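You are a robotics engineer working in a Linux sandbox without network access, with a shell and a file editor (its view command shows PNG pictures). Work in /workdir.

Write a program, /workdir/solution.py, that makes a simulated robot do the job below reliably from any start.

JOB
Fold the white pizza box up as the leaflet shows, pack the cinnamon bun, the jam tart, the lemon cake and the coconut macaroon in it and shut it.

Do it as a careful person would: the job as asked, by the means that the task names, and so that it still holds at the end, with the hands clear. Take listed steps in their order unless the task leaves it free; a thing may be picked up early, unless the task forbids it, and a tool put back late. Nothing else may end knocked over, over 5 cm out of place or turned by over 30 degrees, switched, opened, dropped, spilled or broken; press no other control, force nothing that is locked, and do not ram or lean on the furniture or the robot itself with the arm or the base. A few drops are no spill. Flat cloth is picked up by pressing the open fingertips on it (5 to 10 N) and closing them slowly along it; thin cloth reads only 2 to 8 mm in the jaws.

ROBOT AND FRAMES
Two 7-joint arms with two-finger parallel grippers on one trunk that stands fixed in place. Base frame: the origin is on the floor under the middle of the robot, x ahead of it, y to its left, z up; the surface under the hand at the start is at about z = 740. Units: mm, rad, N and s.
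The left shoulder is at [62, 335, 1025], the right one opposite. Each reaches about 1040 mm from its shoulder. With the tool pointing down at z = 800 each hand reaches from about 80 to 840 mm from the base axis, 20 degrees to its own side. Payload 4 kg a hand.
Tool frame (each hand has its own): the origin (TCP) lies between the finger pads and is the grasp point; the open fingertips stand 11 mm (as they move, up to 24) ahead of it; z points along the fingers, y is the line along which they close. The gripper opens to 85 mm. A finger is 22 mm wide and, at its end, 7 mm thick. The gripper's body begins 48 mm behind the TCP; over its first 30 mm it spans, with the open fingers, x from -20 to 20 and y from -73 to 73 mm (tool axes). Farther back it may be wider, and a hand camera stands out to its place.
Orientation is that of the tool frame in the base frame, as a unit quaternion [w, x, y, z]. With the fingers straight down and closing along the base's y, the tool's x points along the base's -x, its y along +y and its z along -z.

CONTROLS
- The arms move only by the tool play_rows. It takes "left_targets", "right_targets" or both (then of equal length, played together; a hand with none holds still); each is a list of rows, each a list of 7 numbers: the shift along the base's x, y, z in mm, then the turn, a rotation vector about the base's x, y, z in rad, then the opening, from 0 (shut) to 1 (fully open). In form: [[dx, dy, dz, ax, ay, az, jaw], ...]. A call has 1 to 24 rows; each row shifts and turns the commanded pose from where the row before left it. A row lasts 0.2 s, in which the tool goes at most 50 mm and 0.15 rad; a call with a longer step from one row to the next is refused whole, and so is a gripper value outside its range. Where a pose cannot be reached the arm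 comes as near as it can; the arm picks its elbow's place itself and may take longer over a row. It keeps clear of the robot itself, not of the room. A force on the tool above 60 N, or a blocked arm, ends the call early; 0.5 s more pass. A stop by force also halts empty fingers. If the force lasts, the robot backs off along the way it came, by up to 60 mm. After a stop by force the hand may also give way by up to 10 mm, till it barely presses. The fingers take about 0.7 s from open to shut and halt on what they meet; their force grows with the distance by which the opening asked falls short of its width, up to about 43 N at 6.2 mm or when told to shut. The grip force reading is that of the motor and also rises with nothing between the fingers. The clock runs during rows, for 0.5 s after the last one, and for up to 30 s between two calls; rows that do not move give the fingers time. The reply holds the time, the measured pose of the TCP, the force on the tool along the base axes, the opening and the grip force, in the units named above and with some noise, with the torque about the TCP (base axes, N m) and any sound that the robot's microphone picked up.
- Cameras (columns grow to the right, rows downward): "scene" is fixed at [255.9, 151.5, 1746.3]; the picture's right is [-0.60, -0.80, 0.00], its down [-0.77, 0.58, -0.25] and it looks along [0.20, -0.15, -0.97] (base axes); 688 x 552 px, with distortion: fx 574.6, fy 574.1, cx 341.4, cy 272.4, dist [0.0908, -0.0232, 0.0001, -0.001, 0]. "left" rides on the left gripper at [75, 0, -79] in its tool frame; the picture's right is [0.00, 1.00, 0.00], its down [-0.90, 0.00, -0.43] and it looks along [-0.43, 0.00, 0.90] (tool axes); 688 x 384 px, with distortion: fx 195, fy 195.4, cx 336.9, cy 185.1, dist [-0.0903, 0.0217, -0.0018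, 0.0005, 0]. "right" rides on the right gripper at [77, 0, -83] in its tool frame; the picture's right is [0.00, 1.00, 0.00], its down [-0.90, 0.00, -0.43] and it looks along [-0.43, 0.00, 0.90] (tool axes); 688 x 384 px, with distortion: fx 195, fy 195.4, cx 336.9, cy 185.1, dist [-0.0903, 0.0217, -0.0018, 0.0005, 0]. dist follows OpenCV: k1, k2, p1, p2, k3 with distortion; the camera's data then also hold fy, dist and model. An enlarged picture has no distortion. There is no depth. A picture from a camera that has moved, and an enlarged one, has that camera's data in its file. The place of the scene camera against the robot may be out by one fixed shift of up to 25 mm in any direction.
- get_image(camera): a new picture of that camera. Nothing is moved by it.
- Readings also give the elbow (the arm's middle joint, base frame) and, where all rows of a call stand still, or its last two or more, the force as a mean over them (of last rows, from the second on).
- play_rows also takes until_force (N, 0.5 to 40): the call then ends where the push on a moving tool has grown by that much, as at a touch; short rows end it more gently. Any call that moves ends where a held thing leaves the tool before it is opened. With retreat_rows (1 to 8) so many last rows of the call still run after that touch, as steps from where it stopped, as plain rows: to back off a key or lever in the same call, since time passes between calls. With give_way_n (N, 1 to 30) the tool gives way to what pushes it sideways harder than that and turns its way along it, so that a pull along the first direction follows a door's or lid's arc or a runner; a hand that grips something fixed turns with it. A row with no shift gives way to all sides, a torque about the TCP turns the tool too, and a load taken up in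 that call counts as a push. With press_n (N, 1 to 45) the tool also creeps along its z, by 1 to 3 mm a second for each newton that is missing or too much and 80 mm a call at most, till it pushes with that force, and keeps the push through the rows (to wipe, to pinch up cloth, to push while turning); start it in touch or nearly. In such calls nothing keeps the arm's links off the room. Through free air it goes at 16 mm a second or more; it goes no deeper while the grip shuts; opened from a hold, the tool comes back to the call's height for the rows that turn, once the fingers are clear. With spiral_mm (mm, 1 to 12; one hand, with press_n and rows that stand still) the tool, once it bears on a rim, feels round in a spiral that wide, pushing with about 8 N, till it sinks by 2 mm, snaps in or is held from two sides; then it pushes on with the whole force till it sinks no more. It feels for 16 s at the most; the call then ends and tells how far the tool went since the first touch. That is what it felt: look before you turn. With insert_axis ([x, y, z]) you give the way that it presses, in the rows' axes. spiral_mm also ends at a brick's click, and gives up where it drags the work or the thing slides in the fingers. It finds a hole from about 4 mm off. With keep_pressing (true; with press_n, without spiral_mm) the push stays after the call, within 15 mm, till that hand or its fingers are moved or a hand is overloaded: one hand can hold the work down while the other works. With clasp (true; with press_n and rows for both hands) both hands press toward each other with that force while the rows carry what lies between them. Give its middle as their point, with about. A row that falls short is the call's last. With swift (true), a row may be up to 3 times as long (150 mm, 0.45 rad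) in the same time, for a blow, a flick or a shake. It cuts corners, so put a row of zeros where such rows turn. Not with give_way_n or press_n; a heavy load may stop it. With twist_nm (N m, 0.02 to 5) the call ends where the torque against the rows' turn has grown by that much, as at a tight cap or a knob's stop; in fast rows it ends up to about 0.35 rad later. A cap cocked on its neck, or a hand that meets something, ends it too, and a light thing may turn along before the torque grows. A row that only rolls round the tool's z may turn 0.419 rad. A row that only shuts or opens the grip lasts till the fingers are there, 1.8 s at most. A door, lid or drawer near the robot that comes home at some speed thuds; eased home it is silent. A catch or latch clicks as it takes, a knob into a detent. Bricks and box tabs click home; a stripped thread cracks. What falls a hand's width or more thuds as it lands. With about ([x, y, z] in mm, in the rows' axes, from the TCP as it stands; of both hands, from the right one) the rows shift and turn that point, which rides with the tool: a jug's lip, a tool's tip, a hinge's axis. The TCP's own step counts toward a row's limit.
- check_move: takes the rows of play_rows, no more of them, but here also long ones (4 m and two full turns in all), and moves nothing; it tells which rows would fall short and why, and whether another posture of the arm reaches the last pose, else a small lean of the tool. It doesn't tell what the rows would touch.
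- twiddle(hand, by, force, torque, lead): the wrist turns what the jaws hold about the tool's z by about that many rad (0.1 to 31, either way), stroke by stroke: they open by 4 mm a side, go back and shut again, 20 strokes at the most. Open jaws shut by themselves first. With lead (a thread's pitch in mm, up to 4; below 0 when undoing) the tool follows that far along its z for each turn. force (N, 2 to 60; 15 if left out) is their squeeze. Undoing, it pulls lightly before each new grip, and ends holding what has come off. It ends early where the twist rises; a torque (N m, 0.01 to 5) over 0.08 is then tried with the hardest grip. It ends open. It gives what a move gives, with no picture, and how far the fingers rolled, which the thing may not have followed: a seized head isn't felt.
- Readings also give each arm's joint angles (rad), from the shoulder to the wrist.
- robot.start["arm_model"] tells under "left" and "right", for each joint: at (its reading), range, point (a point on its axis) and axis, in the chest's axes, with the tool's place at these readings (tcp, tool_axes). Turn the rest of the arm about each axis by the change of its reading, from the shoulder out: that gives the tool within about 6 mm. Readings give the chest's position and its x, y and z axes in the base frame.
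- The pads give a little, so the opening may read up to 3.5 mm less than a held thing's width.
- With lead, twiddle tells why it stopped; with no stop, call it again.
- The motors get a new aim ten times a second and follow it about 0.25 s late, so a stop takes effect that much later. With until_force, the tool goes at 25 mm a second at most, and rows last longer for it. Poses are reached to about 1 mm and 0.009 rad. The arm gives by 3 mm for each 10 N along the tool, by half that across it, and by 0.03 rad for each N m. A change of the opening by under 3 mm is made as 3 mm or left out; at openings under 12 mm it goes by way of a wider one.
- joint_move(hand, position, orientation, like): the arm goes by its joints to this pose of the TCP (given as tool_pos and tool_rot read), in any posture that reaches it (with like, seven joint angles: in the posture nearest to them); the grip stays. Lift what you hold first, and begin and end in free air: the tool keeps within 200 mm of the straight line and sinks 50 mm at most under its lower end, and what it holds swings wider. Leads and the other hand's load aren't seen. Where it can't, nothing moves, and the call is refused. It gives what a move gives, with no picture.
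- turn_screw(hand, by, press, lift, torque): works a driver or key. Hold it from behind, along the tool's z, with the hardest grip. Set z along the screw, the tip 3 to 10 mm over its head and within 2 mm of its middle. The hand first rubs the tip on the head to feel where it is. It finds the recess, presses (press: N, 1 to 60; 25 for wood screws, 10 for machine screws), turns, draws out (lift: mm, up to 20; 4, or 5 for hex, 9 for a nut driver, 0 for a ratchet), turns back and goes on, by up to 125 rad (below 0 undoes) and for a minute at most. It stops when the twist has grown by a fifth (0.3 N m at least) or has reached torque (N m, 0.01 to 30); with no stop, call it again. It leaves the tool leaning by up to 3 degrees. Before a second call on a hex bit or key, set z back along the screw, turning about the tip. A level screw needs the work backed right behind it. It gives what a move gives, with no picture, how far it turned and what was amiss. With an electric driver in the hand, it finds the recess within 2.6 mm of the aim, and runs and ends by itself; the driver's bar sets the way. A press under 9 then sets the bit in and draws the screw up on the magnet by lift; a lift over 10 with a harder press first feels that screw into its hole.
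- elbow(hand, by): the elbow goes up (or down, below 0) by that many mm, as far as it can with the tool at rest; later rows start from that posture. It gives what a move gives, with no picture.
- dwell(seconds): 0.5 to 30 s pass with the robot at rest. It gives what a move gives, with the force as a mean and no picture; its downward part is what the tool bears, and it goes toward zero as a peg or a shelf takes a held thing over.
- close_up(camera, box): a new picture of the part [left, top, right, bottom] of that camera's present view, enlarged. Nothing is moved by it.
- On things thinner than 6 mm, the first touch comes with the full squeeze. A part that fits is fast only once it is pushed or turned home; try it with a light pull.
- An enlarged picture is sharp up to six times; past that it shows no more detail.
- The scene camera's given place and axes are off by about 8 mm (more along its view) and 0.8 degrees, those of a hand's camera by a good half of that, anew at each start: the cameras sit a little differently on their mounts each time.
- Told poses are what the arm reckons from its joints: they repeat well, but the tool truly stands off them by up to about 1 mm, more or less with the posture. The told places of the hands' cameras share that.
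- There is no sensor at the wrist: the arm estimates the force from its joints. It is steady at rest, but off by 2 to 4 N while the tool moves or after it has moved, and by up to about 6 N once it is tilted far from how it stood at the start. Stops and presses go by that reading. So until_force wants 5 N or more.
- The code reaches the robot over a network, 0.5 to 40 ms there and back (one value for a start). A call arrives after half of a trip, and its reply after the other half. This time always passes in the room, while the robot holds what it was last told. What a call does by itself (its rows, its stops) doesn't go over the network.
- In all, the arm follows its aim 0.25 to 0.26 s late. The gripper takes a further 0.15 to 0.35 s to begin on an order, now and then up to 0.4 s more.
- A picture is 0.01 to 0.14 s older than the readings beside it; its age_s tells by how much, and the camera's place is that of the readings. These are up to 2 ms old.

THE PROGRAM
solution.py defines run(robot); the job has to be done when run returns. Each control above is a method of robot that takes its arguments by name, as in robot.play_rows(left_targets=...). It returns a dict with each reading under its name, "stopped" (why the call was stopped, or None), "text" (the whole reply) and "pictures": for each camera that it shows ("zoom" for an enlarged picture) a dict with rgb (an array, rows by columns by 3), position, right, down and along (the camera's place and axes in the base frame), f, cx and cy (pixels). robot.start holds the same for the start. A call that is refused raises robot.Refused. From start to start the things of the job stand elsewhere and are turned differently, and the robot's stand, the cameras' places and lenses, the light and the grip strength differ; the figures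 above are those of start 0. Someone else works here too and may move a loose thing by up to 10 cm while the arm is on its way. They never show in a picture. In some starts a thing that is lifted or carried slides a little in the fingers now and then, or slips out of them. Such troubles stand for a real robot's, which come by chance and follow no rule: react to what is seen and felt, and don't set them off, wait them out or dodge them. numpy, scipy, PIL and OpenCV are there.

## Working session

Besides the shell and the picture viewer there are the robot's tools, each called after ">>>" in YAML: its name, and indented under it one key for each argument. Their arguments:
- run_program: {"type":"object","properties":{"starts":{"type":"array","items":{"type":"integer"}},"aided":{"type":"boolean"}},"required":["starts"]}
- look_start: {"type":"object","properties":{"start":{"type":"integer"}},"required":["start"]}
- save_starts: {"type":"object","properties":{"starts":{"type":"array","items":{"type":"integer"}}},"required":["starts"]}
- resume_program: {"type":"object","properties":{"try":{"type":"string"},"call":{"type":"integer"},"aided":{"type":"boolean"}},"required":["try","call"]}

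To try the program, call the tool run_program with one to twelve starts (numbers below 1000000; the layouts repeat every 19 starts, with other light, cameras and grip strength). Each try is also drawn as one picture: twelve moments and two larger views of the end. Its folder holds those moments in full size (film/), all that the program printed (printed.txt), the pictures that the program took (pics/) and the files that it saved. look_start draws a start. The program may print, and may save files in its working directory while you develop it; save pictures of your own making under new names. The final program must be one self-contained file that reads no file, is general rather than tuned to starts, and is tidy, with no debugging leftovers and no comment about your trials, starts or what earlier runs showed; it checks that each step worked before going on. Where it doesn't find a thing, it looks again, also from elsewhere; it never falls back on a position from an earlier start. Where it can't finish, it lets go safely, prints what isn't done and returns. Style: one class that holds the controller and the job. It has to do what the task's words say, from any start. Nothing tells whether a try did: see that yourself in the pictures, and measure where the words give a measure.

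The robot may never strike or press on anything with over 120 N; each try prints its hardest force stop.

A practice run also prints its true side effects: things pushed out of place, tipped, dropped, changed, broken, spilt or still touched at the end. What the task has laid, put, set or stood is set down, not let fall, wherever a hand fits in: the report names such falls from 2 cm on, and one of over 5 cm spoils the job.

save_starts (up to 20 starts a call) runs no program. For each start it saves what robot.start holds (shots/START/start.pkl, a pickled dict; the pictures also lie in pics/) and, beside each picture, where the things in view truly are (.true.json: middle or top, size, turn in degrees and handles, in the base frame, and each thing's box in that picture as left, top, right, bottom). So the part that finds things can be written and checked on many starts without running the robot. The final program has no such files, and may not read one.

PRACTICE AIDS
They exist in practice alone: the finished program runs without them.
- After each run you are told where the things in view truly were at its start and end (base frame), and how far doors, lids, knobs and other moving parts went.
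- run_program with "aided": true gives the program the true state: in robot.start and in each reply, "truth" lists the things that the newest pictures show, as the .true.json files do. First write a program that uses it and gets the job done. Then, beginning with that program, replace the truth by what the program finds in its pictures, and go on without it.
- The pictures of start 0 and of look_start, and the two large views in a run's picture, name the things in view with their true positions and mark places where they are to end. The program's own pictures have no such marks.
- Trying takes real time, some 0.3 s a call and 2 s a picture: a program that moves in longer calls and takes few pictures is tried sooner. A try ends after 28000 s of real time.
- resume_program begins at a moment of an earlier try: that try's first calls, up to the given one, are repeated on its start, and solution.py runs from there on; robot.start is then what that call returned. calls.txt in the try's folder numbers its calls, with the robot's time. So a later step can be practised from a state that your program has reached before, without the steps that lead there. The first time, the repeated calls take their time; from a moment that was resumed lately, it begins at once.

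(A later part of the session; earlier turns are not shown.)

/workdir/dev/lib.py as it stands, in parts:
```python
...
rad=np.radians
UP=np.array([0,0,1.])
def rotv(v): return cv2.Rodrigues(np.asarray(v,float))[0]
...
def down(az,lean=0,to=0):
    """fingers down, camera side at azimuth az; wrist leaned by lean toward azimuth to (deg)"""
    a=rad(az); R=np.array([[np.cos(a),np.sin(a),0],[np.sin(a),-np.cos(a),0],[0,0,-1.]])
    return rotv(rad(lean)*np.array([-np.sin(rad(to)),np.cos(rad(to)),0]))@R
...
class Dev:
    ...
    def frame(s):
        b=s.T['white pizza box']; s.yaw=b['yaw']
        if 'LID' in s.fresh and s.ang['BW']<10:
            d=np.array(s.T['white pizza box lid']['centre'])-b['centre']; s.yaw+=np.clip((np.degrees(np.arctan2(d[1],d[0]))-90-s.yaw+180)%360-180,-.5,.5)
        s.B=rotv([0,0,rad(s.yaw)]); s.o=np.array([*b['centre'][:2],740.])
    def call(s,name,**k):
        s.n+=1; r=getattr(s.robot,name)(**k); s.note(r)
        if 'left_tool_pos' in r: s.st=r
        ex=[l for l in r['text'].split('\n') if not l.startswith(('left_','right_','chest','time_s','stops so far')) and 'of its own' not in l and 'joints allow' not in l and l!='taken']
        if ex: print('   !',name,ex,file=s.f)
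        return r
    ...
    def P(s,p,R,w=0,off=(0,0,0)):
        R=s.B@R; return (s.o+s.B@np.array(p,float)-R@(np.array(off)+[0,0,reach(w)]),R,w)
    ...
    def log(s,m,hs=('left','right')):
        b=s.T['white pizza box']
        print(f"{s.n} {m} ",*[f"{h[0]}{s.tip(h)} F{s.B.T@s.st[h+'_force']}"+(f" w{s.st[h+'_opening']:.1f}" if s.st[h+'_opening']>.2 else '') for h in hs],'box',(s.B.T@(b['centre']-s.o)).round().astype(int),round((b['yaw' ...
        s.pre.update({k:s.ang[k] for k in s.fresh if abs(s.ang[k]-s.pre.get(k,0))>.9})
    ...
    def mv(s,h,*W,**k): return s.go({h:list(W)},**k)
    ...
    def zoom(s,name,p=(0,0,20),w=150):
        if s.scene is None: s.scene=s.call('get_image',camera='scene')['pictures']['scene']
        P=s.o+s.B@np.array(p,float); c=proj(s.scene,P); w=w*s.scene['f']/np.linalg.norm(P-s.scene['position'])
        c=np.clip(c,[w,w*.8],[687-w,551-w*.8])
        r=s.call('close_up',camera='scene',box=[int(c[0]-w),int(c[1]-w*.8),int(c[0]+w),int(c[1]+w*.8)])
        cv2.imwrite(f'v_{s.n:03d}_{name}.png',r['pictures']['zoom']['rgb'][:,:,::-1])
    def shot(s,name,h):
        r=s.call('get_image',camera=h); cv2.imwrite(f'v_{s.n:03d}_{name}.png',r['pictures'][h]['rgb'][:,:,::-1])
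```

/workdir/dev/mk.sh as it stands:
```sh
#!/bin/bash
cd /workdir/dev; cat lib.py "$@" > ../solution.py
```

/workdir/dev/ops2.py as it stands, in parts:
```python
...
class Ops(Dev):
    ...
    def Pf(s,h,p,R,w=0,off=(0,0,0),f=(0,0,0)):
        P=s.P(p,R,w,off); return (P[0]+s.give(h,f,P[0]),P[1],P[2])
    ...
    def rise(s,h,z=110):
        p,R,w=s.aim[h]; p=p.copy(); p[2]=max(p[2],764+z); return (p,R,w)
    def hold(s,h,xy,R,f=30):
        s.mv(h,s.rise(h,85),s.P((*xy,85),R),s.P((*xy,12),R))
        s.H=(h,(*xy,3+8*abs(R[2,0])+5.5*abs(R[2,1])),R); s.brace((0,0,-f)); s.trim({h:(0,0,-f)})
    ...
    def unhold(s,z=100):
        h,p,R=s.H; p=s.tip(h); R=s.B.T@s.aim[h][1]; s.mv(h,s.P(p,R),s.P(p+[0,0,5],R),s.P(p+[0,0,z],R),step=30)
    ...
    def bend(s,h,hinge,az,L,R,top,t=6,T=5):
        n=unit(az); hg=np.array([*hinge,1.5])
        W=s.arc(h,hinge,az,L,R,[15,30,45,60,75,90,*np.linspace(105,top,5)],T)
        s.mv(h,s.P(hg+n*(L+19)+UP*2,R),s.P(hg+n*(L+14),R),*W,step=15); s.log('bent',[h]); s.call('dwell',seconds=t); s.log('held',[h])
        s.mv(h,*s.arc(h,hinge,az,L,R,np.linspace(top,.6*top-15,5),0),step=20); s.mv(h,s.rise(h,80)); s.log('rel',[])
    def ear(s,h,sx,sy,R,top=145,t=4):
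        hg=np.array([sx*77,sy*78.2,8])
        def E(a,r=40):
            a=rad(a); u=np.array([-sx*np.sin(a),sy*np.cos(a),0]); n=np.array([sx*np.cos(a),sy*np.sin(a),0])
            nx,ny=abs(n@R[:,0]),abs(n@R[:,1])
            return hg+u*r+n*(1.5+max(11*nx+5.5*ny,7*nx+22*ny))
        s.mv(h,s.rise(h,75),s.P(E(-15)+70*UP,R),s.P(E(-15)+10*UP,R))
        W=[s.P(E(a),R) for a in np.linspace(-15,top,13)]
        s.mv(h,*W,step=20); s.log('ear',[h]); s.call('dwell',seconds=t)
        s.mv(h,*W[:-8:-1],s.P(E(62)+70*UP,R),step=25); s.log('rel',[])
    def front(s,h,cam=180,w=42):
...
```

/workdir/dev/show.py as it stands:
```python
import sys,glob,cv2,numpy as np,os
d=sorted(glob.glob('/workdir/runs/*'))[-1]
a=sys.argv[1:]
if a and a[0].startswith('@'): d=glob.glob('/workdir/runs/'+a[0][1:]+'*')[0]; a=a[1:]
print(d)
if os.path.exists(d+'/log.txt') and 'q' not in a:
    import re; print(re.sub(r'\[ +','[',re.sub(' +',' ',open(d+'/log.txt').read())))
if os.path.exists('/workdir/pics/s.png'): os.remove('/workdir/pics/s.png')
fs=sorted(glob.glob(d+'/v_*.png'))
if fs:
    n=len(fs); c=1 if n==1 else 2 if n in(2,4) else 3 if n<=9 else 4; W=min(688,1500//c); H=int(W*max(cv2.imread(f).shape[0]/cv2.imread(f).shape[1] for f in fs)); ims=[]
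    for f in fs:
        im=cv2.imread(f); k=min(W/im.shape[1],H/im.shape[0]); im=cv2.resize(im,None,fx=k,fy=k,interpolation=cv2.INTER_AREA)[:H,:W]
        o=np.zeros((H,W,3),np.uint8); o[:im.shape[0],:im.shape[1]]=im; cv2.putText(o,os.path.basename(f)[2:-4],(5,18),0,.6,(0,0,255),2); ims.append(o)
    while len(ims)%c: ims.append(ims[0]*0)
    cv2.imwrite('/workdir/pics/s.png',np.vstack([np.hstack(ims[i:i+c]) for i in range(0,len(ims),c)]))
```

```bash
cd /workdir/dev; python3 - <<'E'
t=open('ops2.py').read()
t=t.replace("def ear(s,h,sx,sy,R,top=145,t=4):","def ear(s,h,sx,sy,R,top=145,t=4,a0=-15):").replace("E(-15)","E(a0)").replace("np.linspace(-15,top,13)","np.linspace(a0,top,13)").replace("s.mv(h,*W[:-8:-1],s.P(E(62)+70*UP,R),step=25)","s.mv(h,*[s.P(E(a),R) for a in np.linspace(top,75,7)],s.P(E(75)+70*UP,R),step=25)")
open('ops2.py','w').write(t)
E
cat > e1.py <<'E'
RES=('026',177)
def run(robot):
    s=Ops(robot); A,B='left','right'; s.frame()
    for sx in(-1,1): s.ear(B,sx,1,down(90),162,5,55); s.frame()
    def G(a,z=18,w=0):
        M=rotv([rad(a),0,0]); return s.P(np.array([0,81.6,1.5])+M@[0,201.8-z*.2,z],down(180,12+a*.75,-90),w)
    s.mv(B,G(0,70,40),G(0,70,40),G(0,18,40),*[G(0)]*4); s.log('pinch')
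    s.mv(B,*[G(a) for a in range(5,41,5)],step=20); s.log('up'); s.call('dwell',seconds=3)
    s.mv(B,*[G(a) for a in range(40,14,-5)],*[G(15,18,40)]*3,G(15,70,40),step=20); s.log('rel'); s.shot('a',B)
    R=down(180,20,90)
    s.mv(B,s.P((0,310,120),R),s.P((0,305,10),R))
    def Q(bw,lid,r=140):
        a=rad(bw); b=rad(bw+lid); return s.P((0,81.6+49*np.cos(a)+r*np.cos(b)+9*np.sin(b),1.5+49*np.sin(a)+r*np.sin(b)-3*np.cos(b)),R)
    s.mv(B,*[s.P((0,81.6+202*np.cos(a)+3,202*np.sin(a)-25),R) for a in rad([12,20,30,40,50,60])],step=20); s.log('push',[B])
    s.mv(B,Q(70,0),Q(80,0),Q(90,0),Q(90,15),Q(90,30),step=20); s.log('push',[B]); s.call('dwell',seconds=5); s.zoom('a',(0,50,80),170)
    s.mv(B,Q(90,0),Q(60,0),Q(45,0),step=20); s.log('rel',[B])
E
./mk.sh ops2.py e1.py
```

```text
(no output)
```

>>> resume_program:
  try: "026_start12"
  call: 177
  aided: true

```text
start 12: the program ran to its end; ended at 393 s after 19 calls; force stops 0; side effects: cake box is still touched; picture: runs/027_start12/film.png
truly, at the start (base frame, mm): white pizza box middle [518.0, -2.0, 741.0], turned -166.0 degrees; cinnamon bun middle [597.0, 335.0, 759.0], turned -111.0 degrees; white pizza box inside top [518.0, -4.0, 743.0], turned -166.0 degrees; jam tart middle [567.0, 257.0, 759.0], turned -31.0 degrees; lemon cake middle [675.0, 305.0, 760.0], turned 49.0 degrees; coconut macaroon middle [645.0, 227.0, 761.0], turned 129.0 degrees; small cake board middle [621.0, 281.0, 744.0], turned 69.0 degrees; white pizza box right side middle [420.0, -28.0, 741.0], turned to -0.0 degrees (shut 90.0, open 0.0); white pizza box right back ear middle [446.0, -130.0, 741.0], turned to 0.0 degrees (shut 90.0, open 0.0); white pizza box right front ear middle [393.0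, 77.0, 741.0], turned to -0.0 degrees (shut 90.0, open 0.0); white pizza box back wall middle [544.0, -105.0, 741.0], turned to -0.0 degrees (shut 90.0, open 0.0); white pizza box front wall middle [491.0, 100.0, 741.0], turned to -0.0 degrees (shut 90.0, open 0.0); white pizza box right lid wing middle [482.0, -229.0, 741.0], turned to 0.0 degrees (shut 90.0, open 0.0); white pizza box wall top middle [484.0, 127.0, 741.0], turned to -0.0 degrees (shut 90.0, open 0.0); white pizza box inner wall middle [478.0, 154.0, 741.0], turned to 0.0 degrees (shut 90.0, open 0.0); white pizza box left front ear middle [589.0, 127.0, 741.0], turned to -0.0 degrees (shut 90.0, open 0.0)
truly, at the end (base frame, mm): white pizza box middle [512.0, 13.0, 741.0], turned 177.0 degrees; cinnamon bun middle [597.0, 335.0, 759.0], turned -111.0 degrees; jam tart middle [567.0, 257.0, 759.0], turned -31.0 degrees; lemon cake middle [675.0, 305.0, 760.0], turned 49.0 degrees; coconut macaroon middle [645.0, 227.0, 761.0], turned 129.0 degrees; white pizza box inner wall middle [516.0, 88.0, 766.0], turned to 86.0 degrees (shut 90.0, open 0.0); white pizza box lid flap middle [502.0, -173.0, 910.0], turned to 95.2 degrees (shut 90.0, open 0.0); white pizza box front wall middle [517.0, 95.0, 766.0], turned to 89.4 degrees (shut 90.0, open 0.0); white pizza box wall top middle [516.0, 92.0, 790.0], turned to 93.1 degrees (shut 90.0, open 0.0); white pizza box left front ear middle [564.0, 89.0, 766.0], turned to 89.6 degrees (shut 90.0, open 0.0); white pizza box right side middle [436.0, 17.0, 766.0], turned to 89.5 degrees (shut 90.0, open 0.0); white pizza box left side middle [589.0, 9.0, 766.0], turned to 89.5 degrees (shut 90.0, open 0.0); white pizza box lid middle [503.0, -148.0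, 837.0], turned to 15.1 degrees (shut 90.0, open 0.0); white pizza box left lid wing middle [574.0, -138.0, 850.0], turned to 96.9 degrees (shut 90.0, open 0.0); white pizza box right lid wing middle [435.0, -130.0, 850.0], turned to 97.1 degrees (shut 90.0, open 0.0); white pizza box right back ear middle [459.0, -61.0, 766.0], turned to 91.7 degrees (shut 90.0, open 0.0)
truly, parts that move: white pizza box right side turns from 90 (shut) to 0 (open) degrees: -0 at the start, -0 to 89.8 on the way, 89.5 at the end; white pizza box right back ear turns from 90 (shut) to 0 (open) degrees: 0 at the start, 0 to 154.6 on the way, 91.7 at the end; white pizza box right front ear turns from 90 (shut) to 0 (open) degrees: -0 at the start, -0 to -0 on the way, -0 at the end; white pizza box back wall turns from 90 (shut) to 0 (open) degrees: -0 at the start, -0.1 to 86.6 on the way, 41 at the end; white pizza box front wall turns from 90 (shut) to 0 (open) degrees: -0 at the start, -0 to 89.4 on the way, 89.4 at the end; white pizza box right lid wing turns from 90 (shut) to 0 (open) degrees: 0 at the start, 0 to 164.8 on the way, 97.1 at the end; white pizza box wall top turns from 90 (shut) to 0 (open) degrees: -0 at the start, -0 to 93.1 on the way, 93.1 at the end; white pizza box inner wall turns from 90 (shut) to 0 (open) degrees: 0 at the start, 0 to 86 on the way, 86 at the end
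```

```bash
cd /workdir; python3 dev/show.py
```

```text
/workdir/runs/027_start12
179 ear r[-42.7 47.5 8. ] F[1.8 2.9 3.8] box [0 0 1] 0 0 RS90 LS90 RBE84 LBE154 IW86 RW97 LW97 FL102
181 rel box [-1 1 1] 0 0 LBE90
183 ear r[40.4 48.1 7.8] F[-1.4 1.2 6.2] box [0 0 1] 0 0 RBE154
185 rel box [0 0 1] 0 0 RBE92
186 pinch l[1.4 -20.4 7.1] F[-2.2 0.8 18.9] r[-0.8 280.8 17.6] F[0.3 3.1 -0.5] w2.8 box [0 0 1] 0 0 
187 up l[1.4 -20.5 7.1] F[-2.1 1. 18.8] r[-0.5 222.6 140.5] F[-0.2 1.8 -0.1] w2.8 box [0 0 1] 0 0 BW18 LID28 FL86
189 rel l[1.4 -20.6 7.1] F[-2.2 0.7 19.1] r[-1. 245.2 116.3] F[0.7 -0.5 -0.6] w40.0 box [0 0 1] 0 0 BW4 LID10 FL95
192 push r[-0.8 185.6 148.5] F[-0.6 1.5 2.3] box [0 0 1] 0 0 BW34 LID34
193 push r[-1.1 19.7 171.2] F[-1.3 0.2 1.6] box [0 0 1] 0 0 BW86
196 rel r[-0.7 222.6 130.5] F[-1.8 -0.5 2.4] box [0 0 1] 0 0 BW41 LID15
```

View /workdir/pics/s.png

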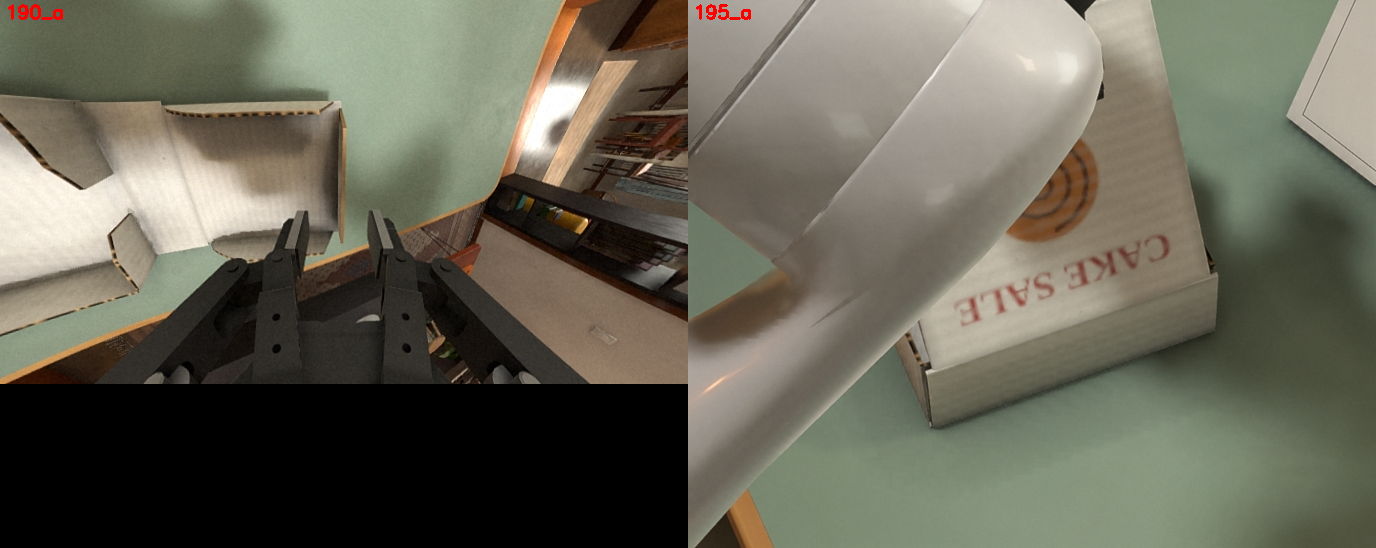

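```bash
cd /workdir/dev; cat > e1.py <<'E'
RES=('027',196)
def run(robot):
    s=Ops(robot); A,B='left','right'; s.unhold(75); s.frame()
    Ra=down(180,45,-90)
    s.mv(A,s.P((0,-78,70),Ra),s.Pf(A,(0,-78,56),Ra),s.Pf(A,(0,-78,56),Ra,f=(0,0,-12)),step=10); s.log('top',[A])
    R=down(180,20,90)
    def Q(bw,lid,r=120):
        a=rad(bw); b=rad(bw+lid); return s.P((0,81.6+49*np.cos(a)+r*np.cos(b)+9*np.sin(b),1.5+49*np.sin(a)+r*np.sin(b)-3*np.cos(b)),R)
    s.mv(B,Q(50,10),Q(70,0),Q(80,0),Q(90,0),Q(90,15),Q(90,30),Q(90,45),step=20); s.log('push',[B])
    for a in(60,70,76,82,88,92):
        s.mv(B,Q(90,a),step=8); s.log('push',[B])
        if a in(76,92): s.shot('a',A)
    s.call('dwell',seconds=8); s.log('held',[B])
    s.mv(B,Q(90,80),Q(90,45),Q(90,20),step=10); s.log('rel',[B]); s.shot('a',A)
    s.call('dwell',seconds=10); s.log('later',[B])
E
./mk.sh ops2.py e1.py
```

```text
(no output)
```

>>> resume_program:
  try: "027_start12"
  call: 196
  aided: true

```text
start 12: the program crashed; ended at 393 s after 0 calls; force stops 0; side effects: cake box is still touched; picture: runs/028_start12/film.png
truly, at the start (base frame, mm): white pizza box middle [518.0, -2.0, 741.0], turned -166.0 degrees; cinnamon bun middle [597.0, 335.0, 759.0], turned -111.0 degrees; white pizza box inside top [518.0, -4.0, 743.0], turned -166.0 degrees; jam tart middle [567.0, 257.0, 759.0], turned -31.0 degrees; lemon cake middle [675.0, 305.0, 760.0], turned 49.0 degrees; coconut macaroon middle [645.0, 227.0, 761.0], turned 129.0 degrees; small cake board middle [621.0, 281.0, 744.0], turned 69.0 degrees; white pizza box right side middle [420.0, -28.0, 741.0], turned to -0.0 degrees (shut 90.0, open 0.0); white pizza box right back ear middle [446.0, -130.0, 741.0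], turned to 0.0 degrees (shut 90.0, open 0.0); white pizza box right front ear middle [393.0, 77.0, 741.0], turned to -0.0 degrees (shut 90.0, open 0.0); white pizza box back wall middle [544.0, -105.0, 741.0], turned to -0.0 degrees (shut 90.0, open 0.0); white pizza box front wall middle [491.0, 100.0, 741.0], turned to -0.0 degrees (shut 90.0, open 0.0); white pizza box right lid wing middle [482.0, -229.0, 741.0], turned to 0.0 degrees (shut 90.0, open 0.0); white pizza box wall top middle [484.0, 127.0, 741.0], turned to -0.0 degrees (shut 90.0, open 0.0); white pizza box inner wall middle [478.0, 154.0, 741.0], turned to 0.0 degrees (shut 90.0, open 0.0); white pizza box left front ear middle [589.0, 127.0, 741.0], turned to -0.0 degrees (shut 90.0, open 0.0)
truly, at the end (base frame, mm): white pizza box middle [512.0, 13.0, 741.0], turned 177.0 degrees; cinnamon bun middle [597.0, 335.0, 759.0], turned -111.0 degrees; jam tart middle [567.0, 257.0, 759.0], turned -31.0 degrees; lemon cake middle [675.0, 305.0, 760.0], turned 49.0 degrees; coconut macaroon middle [645.0, 227.0, 761.0], turned 129.0 degrees; white pizza box inner wall middle [516.0, 88.0, 766.0], turned to 86.0 degrees (shut 90.0, open 0.0); white pizza box lid flap middle [502.0, -173.0, 910.0], turned to 95.2 degrees (shut 90.0, open 0.0); white pizza box front wall middle [517.0, 95.0, 766.0], turned to 89.4 degrees (shut 90.0, open 0.0); white pizza box wall top middle [516.0, 92.0, 790.0], turned to 93.1 degrees (shut 90.0, open 0.0); white pizza box left front ear middle [564.0, 89.0, 766.0], turned to 89.6 degrees (shut 90.0, open 0.0); white pizza box right side middle [436.0, 17.0, 766.0], turned to 89.5 degrees (shut 90.0, open 0.0); white pizza box left side middle [589.0, 9.0, 766.0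], turned to 89.5 degrees (shut 90.0, open 0.0); white pizza box lid middle [503.0, -148.0, 837.0], turned to 15.1 degrees (shut 90.0, open 0.0); white pizza box left lid wing middle [574.0, -138.0, 850.0], turned to 96.9 degrees (shut 90.0, open 0.0); white pizza box right lid wing middle [435.0, -130.0, 850.0], turned to 97.1 degrees (shut 90.0, open 0.0); white pizza box left back ear middle [557.0, -68.0, 766.0], turned to 89.6 degrees (shut 90.0, open 0.0)
truly, parts that move: white pizza box right side turns from 90 (shut) to 0 (open) degrees: -0 at the start, -0 to 89.8 on the way, 89.5 at the end; white pizza box right back ear turns from 90 (shut) to 0 (open) degrees: 0 at the start, 0 to 154.6 on the way, 91.7 at the end; white pizza box right front ear turns from 90 (shut) to 0 (open) degrees: -0 at the start, -0 to 89.6 on the way, 89.6 at the end; white pizza box back wall turns from 90 (shut) to 0 (open) degrees: -0 at the start, -0 to 0.1 on the way, 0.1 at the end; white pizza box front wall turns from 90 (shut) to 0 (open) degrees: -0 at the start, -0 to 89.4 on the way, 89.4 at the end; white pizza box right lid wing turns from 90 (shut) to 0 (open) degrees: 0 at the start, 0 to 97.2 on the way, 97.1 at the end; white pizza box wall top turns from 90 (shut) to 0 (open) degrees: -0 at the start, -0 to 93.2 on the way, 93.1 at the end; white pizza box inner wall turns from 90 (shut) to 0 (open) degrees: 0 at the start, 0 to 86 on the way, 86 at the end
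Traceback (most recent call last):
  File "solution.py", line 196, in run
    s=Ops(robot); A,B='left','right'; s.unhold(75); s.frame()
  File "solution.py", line 25, in __init__
    s.frame(); s.hist={}; s.pre={}
    ~~~~~~~^^
  File "solution.py", line 39, in frame
    if 'LID' in s.fresh and s.ang['BW']<10:
                            ~~~~~^^^^^^
KeyError: 'BW'
```

```bash
cd /workdir; python3 dev/show.py
```

```text
/workdir/runs/028_start12
```

View /workdir/pics/s.png

```text
The path /workdir/pics/s.png does not exist. Please provide a valid path.
```

```bash
cd /workdir/dev; sed -i "s/s.ang\['BW'\]<10/s.ang.get('BW',99)<10/" lib.py; ./mk.sh ops2.py e1.py
```

```text
(no output)
```

>>> resume_program:
  try: "027_start12"
  call: 196
  aided: true

```text
start 12: the program ran to its end; ended at 432 s after 15 calls; force stops 1, the hardest at 65 N; side effects: cake box lid is still touched; picture: runs/029_start12/film.png
truly, at the start (base frame, mm): white pizza box middle [518.0, -2.0, 741.0], turned -166.0 degrees; cinnamon bun middle [597.0, 335.0, 759.0], turned -111.0 degrees; white pizza box inside top [518.0, -4.0, 743.0], turned -166.0 degrees; jam tart middle [567.0, 257.0, 759.0], turned -31.0 degrees; lemon cake middle [675.0, 305.0, 760.0], turned 49.0 degrees; coconut macaroon middle [645.0, 227.0, 761.0], turned 129.0 degrees; small cake board middle [621.0, 281.0, 744.0], turned 69.0 degrees; white pizza box right side middle [420.0, -28.0, 741.0], turned to -0.0 degrees (shut 90.0, open 0.0); white pizza box right back ear middle [446.0, -130.0, 741.0], turned to 0.0 degrees (shut 90.0, open 0.0); white pizza box right front ear middle [393.0, 77.0, 741.0], turned to -0.0 degrees (shut 90.0, open 0.0); white pizza box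 back wall middle [544.0, -105.0, 741.0], turned to -0.0 degrees (shut 90.0, open 0.0); white pizza box front wall middle [491.0, 100.0, 741.0], turned to -0.0 degrees (shut 90.0, open 0.0); white pizza box right lid wing middle [482.0, -229.0, 741.0], turned to 0.0 degrees (shut 90.0, open 0.0); white pizza box wall top middle [484.0, 127.0, 741.0], turned to -0.0 degrees (shut 90.0, open 0.0); white pizza box inner wall middle [478.0, 154.0, 741.0], turned to 0.0 degrees (shut 90.0, open 0.0); white pizza box left front ear middle [589.0, 127.0, 741.0], turned to -0.0 degrees (shut 90.0, open 0.0)
truly, at the end (base frame, mm): white pizza box middle [514.0, 11.0, 742.0], turned 177.0 degrees; cinnamon bun middle [597.0, 335.0, 759.0], turned -111.0 degrees; white pizza box inside top [513.0, 10.0, 743.0], turned 177.0 degrees; jam tart middle [567.0, 257.0, 759.0], turned -31.0 degrees; lemon cake middle [675.0, 305.0, 760.0], turned 49.0 degrees; coconut macaroon middle [645.0, 227.0, 761.0], turned 129.0 degrees; white pizza box wall top middle [517.0, 90.0, 790.0], turned to 93.7 degrees (shut 90.0, open 0.0); white pizza box lid flap middle [513.0, -5.0, 910.0], turned to 97.5 degrees (shut 90.0, open 0.0); white pizza box front wall middle [517.0, 93.0, 766.0], turned to 89.4 degrees (shut 90.0, open 0.0); white pizza box inner wall middle [517.0, 86.0, 766.0], turned to 85.4 degrees (shut 90.0, open 0.0); white pizza box left front ear middle [564.0, 88.0, 766.0], turned to 89.6 degrees (shut 90.0, open 0.0); white pizza box lid middle [510.0, -56.0, 854.0], turned to 53.1 degrees (shut 90.0, open 0.0); white pizza box right lid wing middle [442.0, -35.0, 848.0], turned to 97.1 degrees (shut 90.0, open 0.0); white pizza box left lid wing middle [581.0, -42.0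, 848.0], turned to 96.9 degrees (shut 90.0, open 0.0); white pizza box right side middle [437.0, 15.0, 766.0], turned to 89.7 degrees (shut 90.0, open 0.0); white pizza box left side middle [590.0, 8.0, 766.0], turned to 89.7 degrees (shut 90.0, open 0.0)
truly, parts that move: white pizza box right side turns from 90 (shut) to 0 (open) degrees: -0 at the start, -0 to 89.7 on the way, 89.7 at the end; white pizza box right back ear turns from 90 (shut) to 0 (open) degrees: 0 at the start, 0 to 0 on the way, 0 at the end; white pizza box right front ear turns from 90 (shut) to 0 (open) degrees: -0 at the start, -0 to -0 on the way, -0 at the end; white pizza box back wall turns from 90 (shut) to 0 (open) degrees: -0 at the start, -0 to 91.1 on the way, 64.2 at the end; white pizza box front wall turns from 90 (shut) to 0 (open) degrees: -0 at the start, -0 to 89.5 on the way, 89.4 at the end; white pizza box right lid wing turns from 90 (shut) to 0 (open) degrees: 0 at the start, 0 to 97.1 on the way, 97.1 at the end; white pizza box wall top turns from 90 (shut) to 0 (open) degrees: -0 at the start, -0 to 95 on the way, 93.7 at the end; white pizza box inner wall turns from 90 (shut) to 0 (open) degrees: 0 at the start, 0 to 86.3 on the way, 85.4 at the end
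```

```bash
cd /workdir; python3 dev/show.py
```

```text
/workdir/runs/029_start12
198 top l[3.5 -80.2 48.9] F[-2.8 2. -2.3] box [1 5 1] 0 0 RS90 LS90 FW89 WT93 IW86 BW40 LID15 RW97 LW97 FL95
199 push r[-1.3 3.4 135.3] F[-1.2 -0.3 2.4] box [0 7 5] 1 3 BW90 LID45
200 push r[-0.2 -17.9 110.7] F[-0.2 0.8 2.9] box [1 5 2] 0 0 LID60
201 push r[-0.6 -28.1 92.1] F[0. -0.4 3.7] box [1 5 1] 0 0 LID70
202 push r[-0.3 -32. 83. ] F[1.6 2.9 8.1] box [0 5 1] 1 0 LID74
204 push r[-0.9 -33.5 82.7] F[6.2 11.9 28.7] box [-1 4 1] 1 0 LBE93 WT94
205 push r[-1.7 -34.9 82.5] F[12. 18.3 47.8] box [-2 3 1] 1 0 LBE103 IW85 FL96
 ! play_rows ['stopped in row 2 (right hand): the force on the tool passed its limit at 65 N (the readings are from after the stop); the commanded pose is now the measured one']
206 push r[-2.5 -35.6 80.7] F[-0. -1.7 1.2] box [-2 3 1] 1 0 LBE96 LID76 FL98
208 held r[-2.7 -35.7 82. ] F[-0.7 -2.4 0.9] box [-2 3 1] 1 0 LBE93
209 rel r[-0.2 49. 166.3] F[-0.9 -1.8 0.2] box [-2 3 1] 0 0 LBE90 BW64 LID53
211 later r[-0.5 49.3 165.9] F[-0.6 -1.9 0.1] box [-2 3 2] 0 0 
```

View /workdir/pics/s.png

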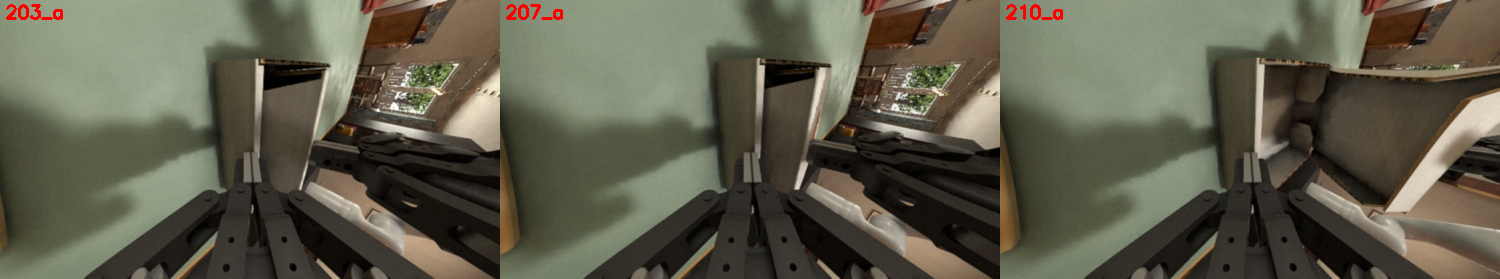

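```bash
cd /workdir/dev; cat > e1.py <<'E'
RES=('029',201)
def run(robot):
    s=Ops(robot); A,B='left','right'
    Ra=down(180,45,-90)
    R=down(180,20,90)
    def Q(bw,lid,r=120):
        a=rad(bw); b=rad(bw+lid); return s.P((0,81.6+49*np.cos(a)+r*np.cos(b)+9*np.sin(b),1.5+49*np.sin(a)+r*np.sin(b)-3*np.cos(b)),R)
    s.mv(A,s.P((0,-92,52),Ra),s.P((0,-85,70),Ra),s.P((0,-64,70),Ra),step=6); s.log('tuck',[A])
    s.mv(B,Q(90,77),step=5,until_force=10); s.log('push',[B])
    s.mv(A,s.P((0,-95,70),Ra),step=10)
    for a in(82,88,90,92):
        s.mv(B,Q(90,a),step=5,until_force=15); s.log('push',[B])
    s.shot('a',A)
    s.call('dwell',seconds=8); s.log('held',[B])
    s.mv(B,Q(90,80),Q(90,45),Q(90,20),step=10); s.log('rel',[B]); s.shot('a',A)
    s.call('dwell',seconds=10); s.log('later',[B])
E
./mk.sh ops2.py e1.py
```

```text
(no output)
```

>>> resume_program:
  try: "029_start12"
  call: 201
  aided: true

```text
start 12: the program ran to its end; ended at 438 s after 12 calls; force stops 0; side effects: cake box lid is still touched; picture: runs/030_start12/film.png
truly, at the start (base frame, mm): white pizza box middle [518.0, -2.0, 741.0], turned -166.0 degrees; cinnamon bun middle [597.0, 335.0, 759.0], turned -111.0 degrees; white pizza box inside top [518.0, -4.0, 743.0], turned -166.0 degrees; jam tart middle [567.0, 257.0, 759.0], turned -31.0 degrees; lemon cake middle [675.0, 305.0, 760.0], turned 49.0 degrees; coconut macaroon middle [645.0, 227.0, 761.0], turned 129.0 degrees; small cake board middle [621.0, 281.0, 744.0], turned 69.0 degrees; white pizza box right side middle [420.0, -28.0, 741.0], turned to -0.0 degrees (shut 90.0, open 0.0); white pizza box right back ear middle [446.0, -130.0, 741.0], turned to 0.0 degrees (shut 90.0,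 open 0.0); white pizza box right front ear middle [393.0, 77.0, 741.0], turned to -0.0 degrees (shut 90.0, open 0.0); white pizza box back wall middle [544.0, -105.0, 741.0], turned to -0.0 degrees (shut 90.0, open 0.0); white pizza box front wall middle [491.0, 100.0, 741.0], turned to -0.0 degrees (shut 90.0, open 0.0); white pizza box right lid wing middle [482.0, -229.0, 741.0], turned to 0.0 degrees (shut 90.0, open 0.0); white pizza box wall top middle [484.0, 127.0, 741.0], turned to -0.0 degrees (shut 90.0, open 0.0); white pizza box inner wall middle [478.0, 154.0, 741.0], turned to 0.0 degrees (shut 90.0, open 0.0); white pizza box left front ear middle [589.0, 127.0, 741.0], turned to -0.0 degrees (shut 90.0, open 0.0)
truly, at the end (base frame, mm): white pizza box middle [511.0, 10.0, 742.0], turned 178.0 degrees; cinnamon bun middle [597.0, 335.0, 759.0], turned -111.0 degrees; white pizza box inside top [511.0, 9.0, 743.0], turned 178.0 degrees; jam tart middle [567.0, 257.0, 759.0], turned -31.0 degrees; lemon cake middle [675.0, 305.0, 760.0], turned 49.0 degrees; coconut macaroon middle [645.0, 227.0, 761.0], turned 129.0 degrees; white pizza box lid flap middle [511.0, -6.0, 905.0], turned to 101.5 degrees (shut 90.0, open 0.0); white pizza box wall top middle [514.0, 89.0, 790.0], turned to 92.9 degrees (shut 90.0, open 0.0); white pizza box front wall middle [515.0, 92.0, 766.0], turned to 89.4 degrees (shut 90.0, open 0.0); white pizza box inner wall middle [514.0, 85.0, 766.0], turned to 86.2 degrees (shut 90.0, open 0.0); white pizza box lid middle [508.0, -58.0, 851.0], turned to 57.9 degrees (shut 90.0, open 0.0); white pizza box left front ear middle [562.0, 87.0, 766.0], turned to 89.6 degrees (shut 90.0, open 0.0); white pizza box left lid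 wing middle [579.0, -43.0, 845.0], turned to 96.9 degrees (shut 90.0, open 0.0); white pizza box right lid wing middle [439.0, -37.0, 845.0], turned to 97.1 degrees (shut 90.0, open 0.0); white pizza box left side middle [588.0, 7.0, 766.0], turned to 89.6 degrees (shut 90.0, open 0.0); white pizza box right side middle [435.0, 13.0, 766.0], turned to 89.6 degrees (shut 90.0, open 0.0)
truly, parts that move: white pizza box right side turns from 90 (shut) to 0 (open) degrees: -0 at the start, -0 to 89.6 on the way, 89.6 at the end; white pizza box right back ear turns from 90 (shut) to 0 (open) degrees: 0 at the start, 0 to 0 on the way, 0 at the end; white pizza box right front ear turns from 90 (shut) to 0 (open) degrees: -0 at the start, -0 to -0 on the way, -0 at the end; white pizza box back wall turns from 90 (shut) to 0 (open) degrees: -0 at the start, -0 to 90.5 on the way, 61.1 at the end; white pizza box front wall turns from 90 (shut) to 0 (open) degrees: -0 at the start, -0 to 89.5 on the way, 89.4 at the end; white pizza box right lid wing turns from 90 (shut) to 0 (open) degrees: 0 at the start, 0 to 97.1 on the way, 97.1 at the end; white pizza box wall top turns from 90 (shut) to 0 (open) degrees: -0 at the start, -0 to 93.1 on the way, 92.9 at the end; white pizza box inner wall turns from 90 (shut) to 0 (open) degrees: 0 at the start, 0 to 86.2 on the way, 86.2 at the end
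```

```bash
cd /workdir; python3 dev/show.py
```

```text
/workdir/runs/030_start12
202 tuck l[0.9 -65.1 70. ] F[-0.1 -1.5 -2.1] box [1 5 1] 0 0 RS90 LS90 FW89 WT93 IW86 BW90 LID70 RW97 LW97 FL105
203 push r[-0.2 -32.2 79.9] F[0.1 3.1 6.3] box [0 5 1] 0 0 LID76 FL108
205 push r[-0.1 -35.6 68.2] F[-0.2 -0.1 2.4] box [1 4 1] 1 0 LID82 FL102
206 push r[0.3 -37.9 55.9] F[-0.6 -1.3 2.3] box [1 4 1] 1 0 LID88
207 push r[0.4 -38.2 51.4] F[-0.2 -0.7 3.6] box [1 4 1] 1 0 LID90
208 push r[-0.4 -39. 47.3] F[-0.6 -0.2 3.6] box [1 4 1] 1 0 LID92
210 held r[-0.4 -38.9 47.5] F[-0.7 -0.2 3.4] box [1 4 1] 1 0 LBE90
211 rel r[-0.3 49.1 162.4] F[-0.6 -0.2 -0.2] box [1 4 2] 1 0 LBE89 BW61 LID58
213 later r[-0.4 49.1 162.4] F[-0.5 -0.4 -0.1] box [1 4 2] 1 0 
```

View /workdir/pics/s.png

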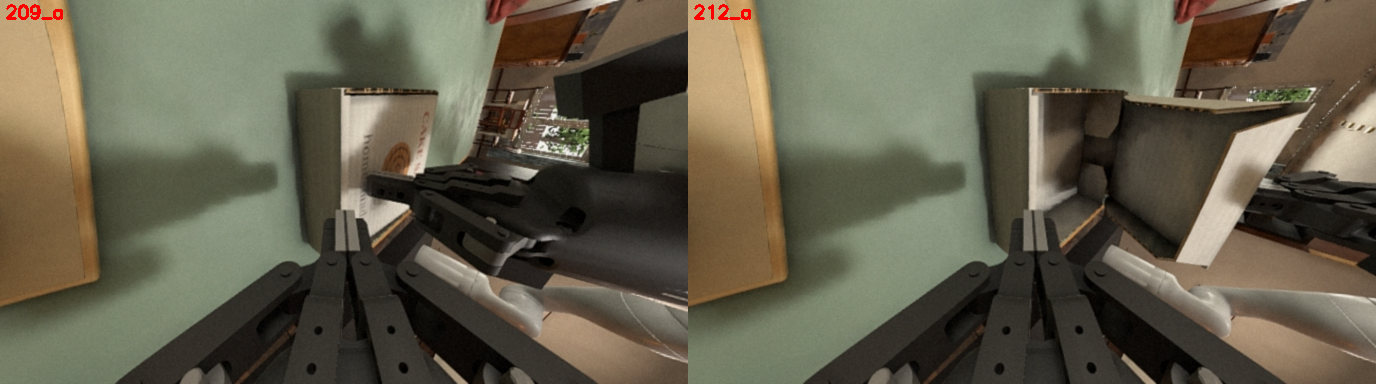

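```bash
cd /workdir/dev; cat >> ops2.py <<'E'
    def shut(s,A,B):
        def L(y,z,lean):
            return s.P((0,y,z),down(-90,lean,-90),0,(-11,0,0))
        s.mv(A,s.rise(A,85),L(-100,90,35),L(-100,38,35),L(-83,38,35),step=25)
        R=down(180,20,90)
        def Q(bw,lid,r=120):
            a=rad(bw); b=rad(bw+lid); return s.P((0,81.6+49*np.cos(a)+r*np.cos(b)+9*np.sin(b),1.5+49*np.sin(a)+r*np.sin(b)-3*np.cos(b)),R)
        s.mv(B,Q(50,10),Q(70,0),Q(80,0),Q(90,0),Q(90,15,115),Q(90,30,100),Q(90,45,85),Q(90,66,72),step=20); s.log('push',[B])
        def S(e,lean=None,w=None):
            e=rad(e); U=np.array([0,81.6-70*np.cos(e)+1.5*np.sin(e),50.5+70*np.sin(e)+1.5*np.cos(e)]); d=np.array([0,84,27])-U
            R=down(180,np.degrees(np.arctan2(-d[2],d[1])) if lean is None else lean,90); w=min(85,np.linalg.norm(d)) if w is None else w
            return s.P(U,R,w,(0,-np.sign(R[1,1])*w/2,0))
        s.mv(B,*[S(24,20,w) for w in np.linspace(0,85,12)],S(24),step=10); s.log('straddle',[B])
        s.mv(A,L(-110,38,35),L(-112,72,8),step=15); s.shot('a',A)
        s.mv(A,L(-95,70,8),L(-82,63,8),L(-67,57,8),step=5); s.log('tuck'); s.shot('a',A)
        s.mv(B,S(18),S(11),step=4,until_force=20); s.log('in')
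        s.mv(A,L(-100,60,8),step=15); s.log('out',[])
        s.mv(B,S(5),S(-2),step=4,until_force=20); s.log('down',[B]); s.call('dwell',seconds=6); s.log('held',[B])
        p,R,w=s.aim[B]; s.mv(B,(p+s.B@[0,10,5],R,w),(p+s.B@[0,60,80],R,w),step=10); s.log('rel',[]); s.shot('a',A)
        s.call('dwell',seconds=20); s.log('later',[])
E
cat > e1.py <<'E'
RES=('026',169)
def run(robot):
    s=Ops(robot); A,B='left','right'; s.frame()
    s.bend(B,(0,283.4),90,41.6,down(180,15,90),106,3); s.frame()
    s.unhold(); s.hold(A,(0,-20),down(-90,25,-90),20); s.frame()
    for sx in(-1,1): s.ear(B,sx,1,down(90),164,5,55); s.frame()
    def G(a,z=18,w=0,lean=0):
        M=rotv([rad(a),0,0]); R=down(180,lean,-90); return s.P(np.array([0,81.6,1.5])+M@[0,203,0]-R[:,2]*z,R,w)
    s.mv(B,G(0,70,60),G(0,70,60),G(0,18,60),*[G(0)]*4); s.log('pinch')
    s.mv(B,*[G(a,lean=a*.6) for a in range(5,51,5)],step=20); s.log('up'); s.call('dwell',seconds=3)
    s.mv(B,*[G(a,lean=a*.6) for a in range(50,19,-5)],*[G(20,18,50)]*3,G(20,70,50),step=20); s.log('rel')
    R=down(180,20,90)
    s.mv(B,s.P((0,330,140),R),s.P((0,315,10),R))
    def Q(bw,lid,r=140):
        a=rad(bw); b=rad(bw+lid); return s.P((0,81.6+49*np.cos(a)+r*np.cos(b)+9*np.sin(b),1.5+49*np.sin(a)+r*np.sin(b)-3*np.cos(b)),R)
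    s.mv(B,*[s.P((0,81.6+202*np.cos(a)+3,202*np.sin(a)-25),R) for a in rad([12,20,30,40,50,60])],step=20); s.log('push',[B])
    s.mv(B,Q(70,0),Q(80,0),Q(90,0),Q(90,20),step=20); s.log('push',[B]); s.call('dwell',seconds=5)
    s.mv(B,Q(90,0),Q(60,0),Q(45,0),step=20); s.log('rel',[B])
    s.unhold(75); s.frame(); s.log('free',[])
    s.shut(A,B)
E
./mk.sh ops2.py e1.py
```

```text
(no output)
```

>>> resume_program:
  try: "026_start12"
  call: 169
  aided: true

```text
start 12: the program ran to its end; ended at 440 s after 40 calls; force stops 0; side effects: none; picture: runs/031_start12/film.png
truly, at the start (base frame, mm): white pizza box middle [518.0, -2.0, 741.0], turned -166.0 degrees; cinnamon bun middle [597.0, 335.0, 759.0], turned -111.0 degrees; white pizza box inside top [518.0, -4.0, 743.0], turned -166.0 degrees; jam tart middle [567.0, 257.0, 759.0], turned -31.0 degrees; lemon cake middle [675.0, 305.0, 760.0], turned 49.0 degrees; coconut macaroon middle [645.0, 227.0, 761.0], turned 129.0 degrees; small cake board middle [621.0, 281.0, 744.0], turned 69.0 degrees; white pizza box right side middle [420.0, -28.0, 741.0], turned to -0.0 degrees (shut 90.0, open 0.0); white pizza box right back ear middle [446.0, -130.0, 741.0], turned to 0.0 degrees (shut 90.0, open 0.0); white pizza box right front ear middle [393.0, 77.0, 741.0], turned to -0.0 degrees (shut 90.0, open 0.0); white pizza box back wall middle [544.0, -105.0, 741.0], turned to -0.0 degrees (shut 90.0, open 0.0); white pizza box front wall middle [491.0, 100.0, 741.0], turned to -0.0 degrees (shut 90.0, open 0.0); white pizza box right lid wing middle [482.0, -229.0, 741.0], turned to 0.0 degrees (shut 90.0, open 0.0); white pizza box wall top middle [484.0, 127.0, 741.0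], turned to -0.0 degrees (shut 90.0, open 0.0); white pizza box inner wall middle [478.0, 154.0, 741.0], turned to 0.0 degrees (shut 90.0, open 0.0); white pizza box left front ear middle [589.0, 127.0, 741.0], turned to -0.0 degrees (shut 90.0, open 0.0)
truly, at the end (base frame, mm): white pizza box middle [512.0, 16.0, 742.0], turned 177.0 degrees; cinnamon bun middle [597.0, 335.0, 759.0], turned -111.0 degrees; jam tart middle [567.0, 257.0, 759.0], turned -31.0 degrees; lemon cake middle [675.0, 305.0, 760.0], turned 49.0 degrees; coconut macaroon middle [645.0, 227.0, 761.0], turned 129.0 degrees; white pizza box wall top middle [515.0, 94.0, 790.0], turned to 93.1 degrees (shut 90.0, open 0.0); white pizza box front wall middle [516.0, 98.0, 766.0], turned to 89.4 degrees (shut 90.0, open 0.0); white pizza box inner wall middle [515.0, 90.0, 766.0], turned to 86.1 degrees (shut 90.0, open 0.0); white pizza box left front ear middle [563.0, 92.0, 766.0], turned to 89.6 degrees (shut 90.0, open 0.0); white pizza box back wall middle [507.0, -67.0, 766.0], turned to 87.7 degrees (shut 90.0, open 0.0); white pizza box lid middle [511.0, 9.0, 787.0], turned to 94.8 degrees (shut 90.0, open 0.0); white pizza box right side middle [435.0, 20.0, 766.0], turned to 89.9 degrees (shut 90.0, open 0.0); white pizza box left lid wing middle [581.0, 8.0, 768.0], turned to 96.8 degrees (shut 90.0, open 0.0); white pizza box left side middle [588.0, 12.0, 766.0], turned to 89.6 degrees (shut 90.0, open 0.0); small cake board middle [621.0, 281.0, 744.0], turned 69.0 degrees; pizza box leaflet middle [836.0, -136.0, 873.0], turned -73.0 degrees
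truly, parts that move: white pizza box right side turns from 90 (shut) to 0 (open) degrees: -0 at the start, -0 to 90 on the way, 89.9 at the end; white pizza box right back ear turns from 90 (shut) to 0 (open) degrees: 0 at the start, 0 to 158.2 on the way, 90.2 at the end; white pizza box right front ear turns from 90 (shut) to 0 (open) degrees: -0 at the start, -0 to -0 on the way, -0 at the end; white pizza box back wall turns from 90 (shut) to 0 (open) degrees: -0 at the start, -0.1 to 90.5 on the way, 87.7 at the end; white pizza box front wall turns from 90 (shut) to 0 (open) degrees: -0 at the start, -0 to 89.4 on the way, 89.4 at the end; white pizza box right lid wing turns from 90 (shut) to 0 (open) degrees: 0 at the start, 0 to 164.8 on the way, 97.1 at the end; white pizza box wall top turns from 90 (shut) to 0 (open) degrees: -0 at the start, -0 to 93.1 on the way, 93.1 at the end; white pizza box inner wall turns from 90 (shut) to 0 (open) degrees: 0 at the start, 0 to 86.1 on the way, 86.1 at the end
```

```bash
cd /workdir; python3 dev/show.py
```

```text
/workdir/runs/031_start12
170 bent r[-0.2 280.7 23.2] F[-1.4 4.5 2.1] box [0 0 2] 0 0 RS90 LS90 RBE84 LBE80 IW86 RW97 LW97 FL114
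171 held r[-0.2 280.7 23.2] F[-1.8 4.3 2.2] box [0 0 2] 0 0 
173 rel box [0 0 2] 0 0 FL64
179 ear r[-42.4 45.4 8.1] F[0.1 3.3 5. ] box [0 0 1] 0 0 LBE154
181 rel box [-1 0 1] 0 0 LBE86
183 ear r[42.6 45.7 8. ] F[-1.4 1.6 4.9] box [0 0 1] 0 0 RBE158
185 rel box [0 0 1] 0 0 RBE94
186 pinch l[1.8 -19.8 7.1] F[-0. 0.5 20.1] r[1.1 284.8 17.9] F[-1.2 1.9 2.8] w2.8 box [0 0 1] 0 0 FL90
187 up l[1.9 -19.7 6.9] F[0.1 0.6 19.6] r[1.9 203.5 170.2] F[0.8 1.1 -1.5] w2.8 box [0 0 1] 0 0 BW40 LID13 FL67
189 rel l[1.8 -19.8 6.9] F[-0.1 0.7 19.6] r[1.4 272.7 139.1] F[0.5 -0.1 0.8] w50.4 box [0 0 1] 0 0 BW15 LID-0 FL65
191 push r[1.3 185.3 147.5] F[1. 0.3 -1.2] box [0 0 1] 0 0 BW52 LID11
192 push r[1.3 41.5 180.4] F[-1. 1.1 2.3] box [0 0 1] 0 0 LBE90 BW90 LID19
194 rel r[1.7 221.5 130.1] F[-1.4 1. 2.5] box [0 0 1] 0 0 BW44 LID7
195 free box [0 0 1] 0 0 
197 push r[1.3 18.5 79.4] F[-0.9 0.2 2.9] box [0 -1 1] 0 0 BW90 LID66
198 straddle r[1.5 50.7 51.6] F[-1.1 0.9 2. ] w85.1 box [0 0 1] 0 0 
201 tuck l[1. -79.3 55.1] F[1. -4.7 -1.7] r[1.4 50.9 52.6] F[-0.6 1.9 4.7] w85.1 box [0 -1 1] 0 0 FW89 WT93 FL99
203 in l[0.8 -80.2 55.1] F[1. -4.8 -2.1] r[0.7 48.2 45.8] F[-0.1 1.2 6. ] w81.2 box [-1 -2 1] 0 0 LID78 FL108
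204 out box [-1 -2 1] 0 0 LID79 FL96
205 down r[1.2 47.3 36.7] F[0.7 -0.6 4. ] w76.4 box [0 -4 1] 0 0 RBE91 BW88 LID94 FL86
206 held r[1. 47.3 36.6] F[-0.4 -1.4 3.1] w76.4 box [-1 -4 1] 0 0 
207 rel box [-1 -3 2] 0 0 
209 later box [-1 -3 2] 0 0 
```

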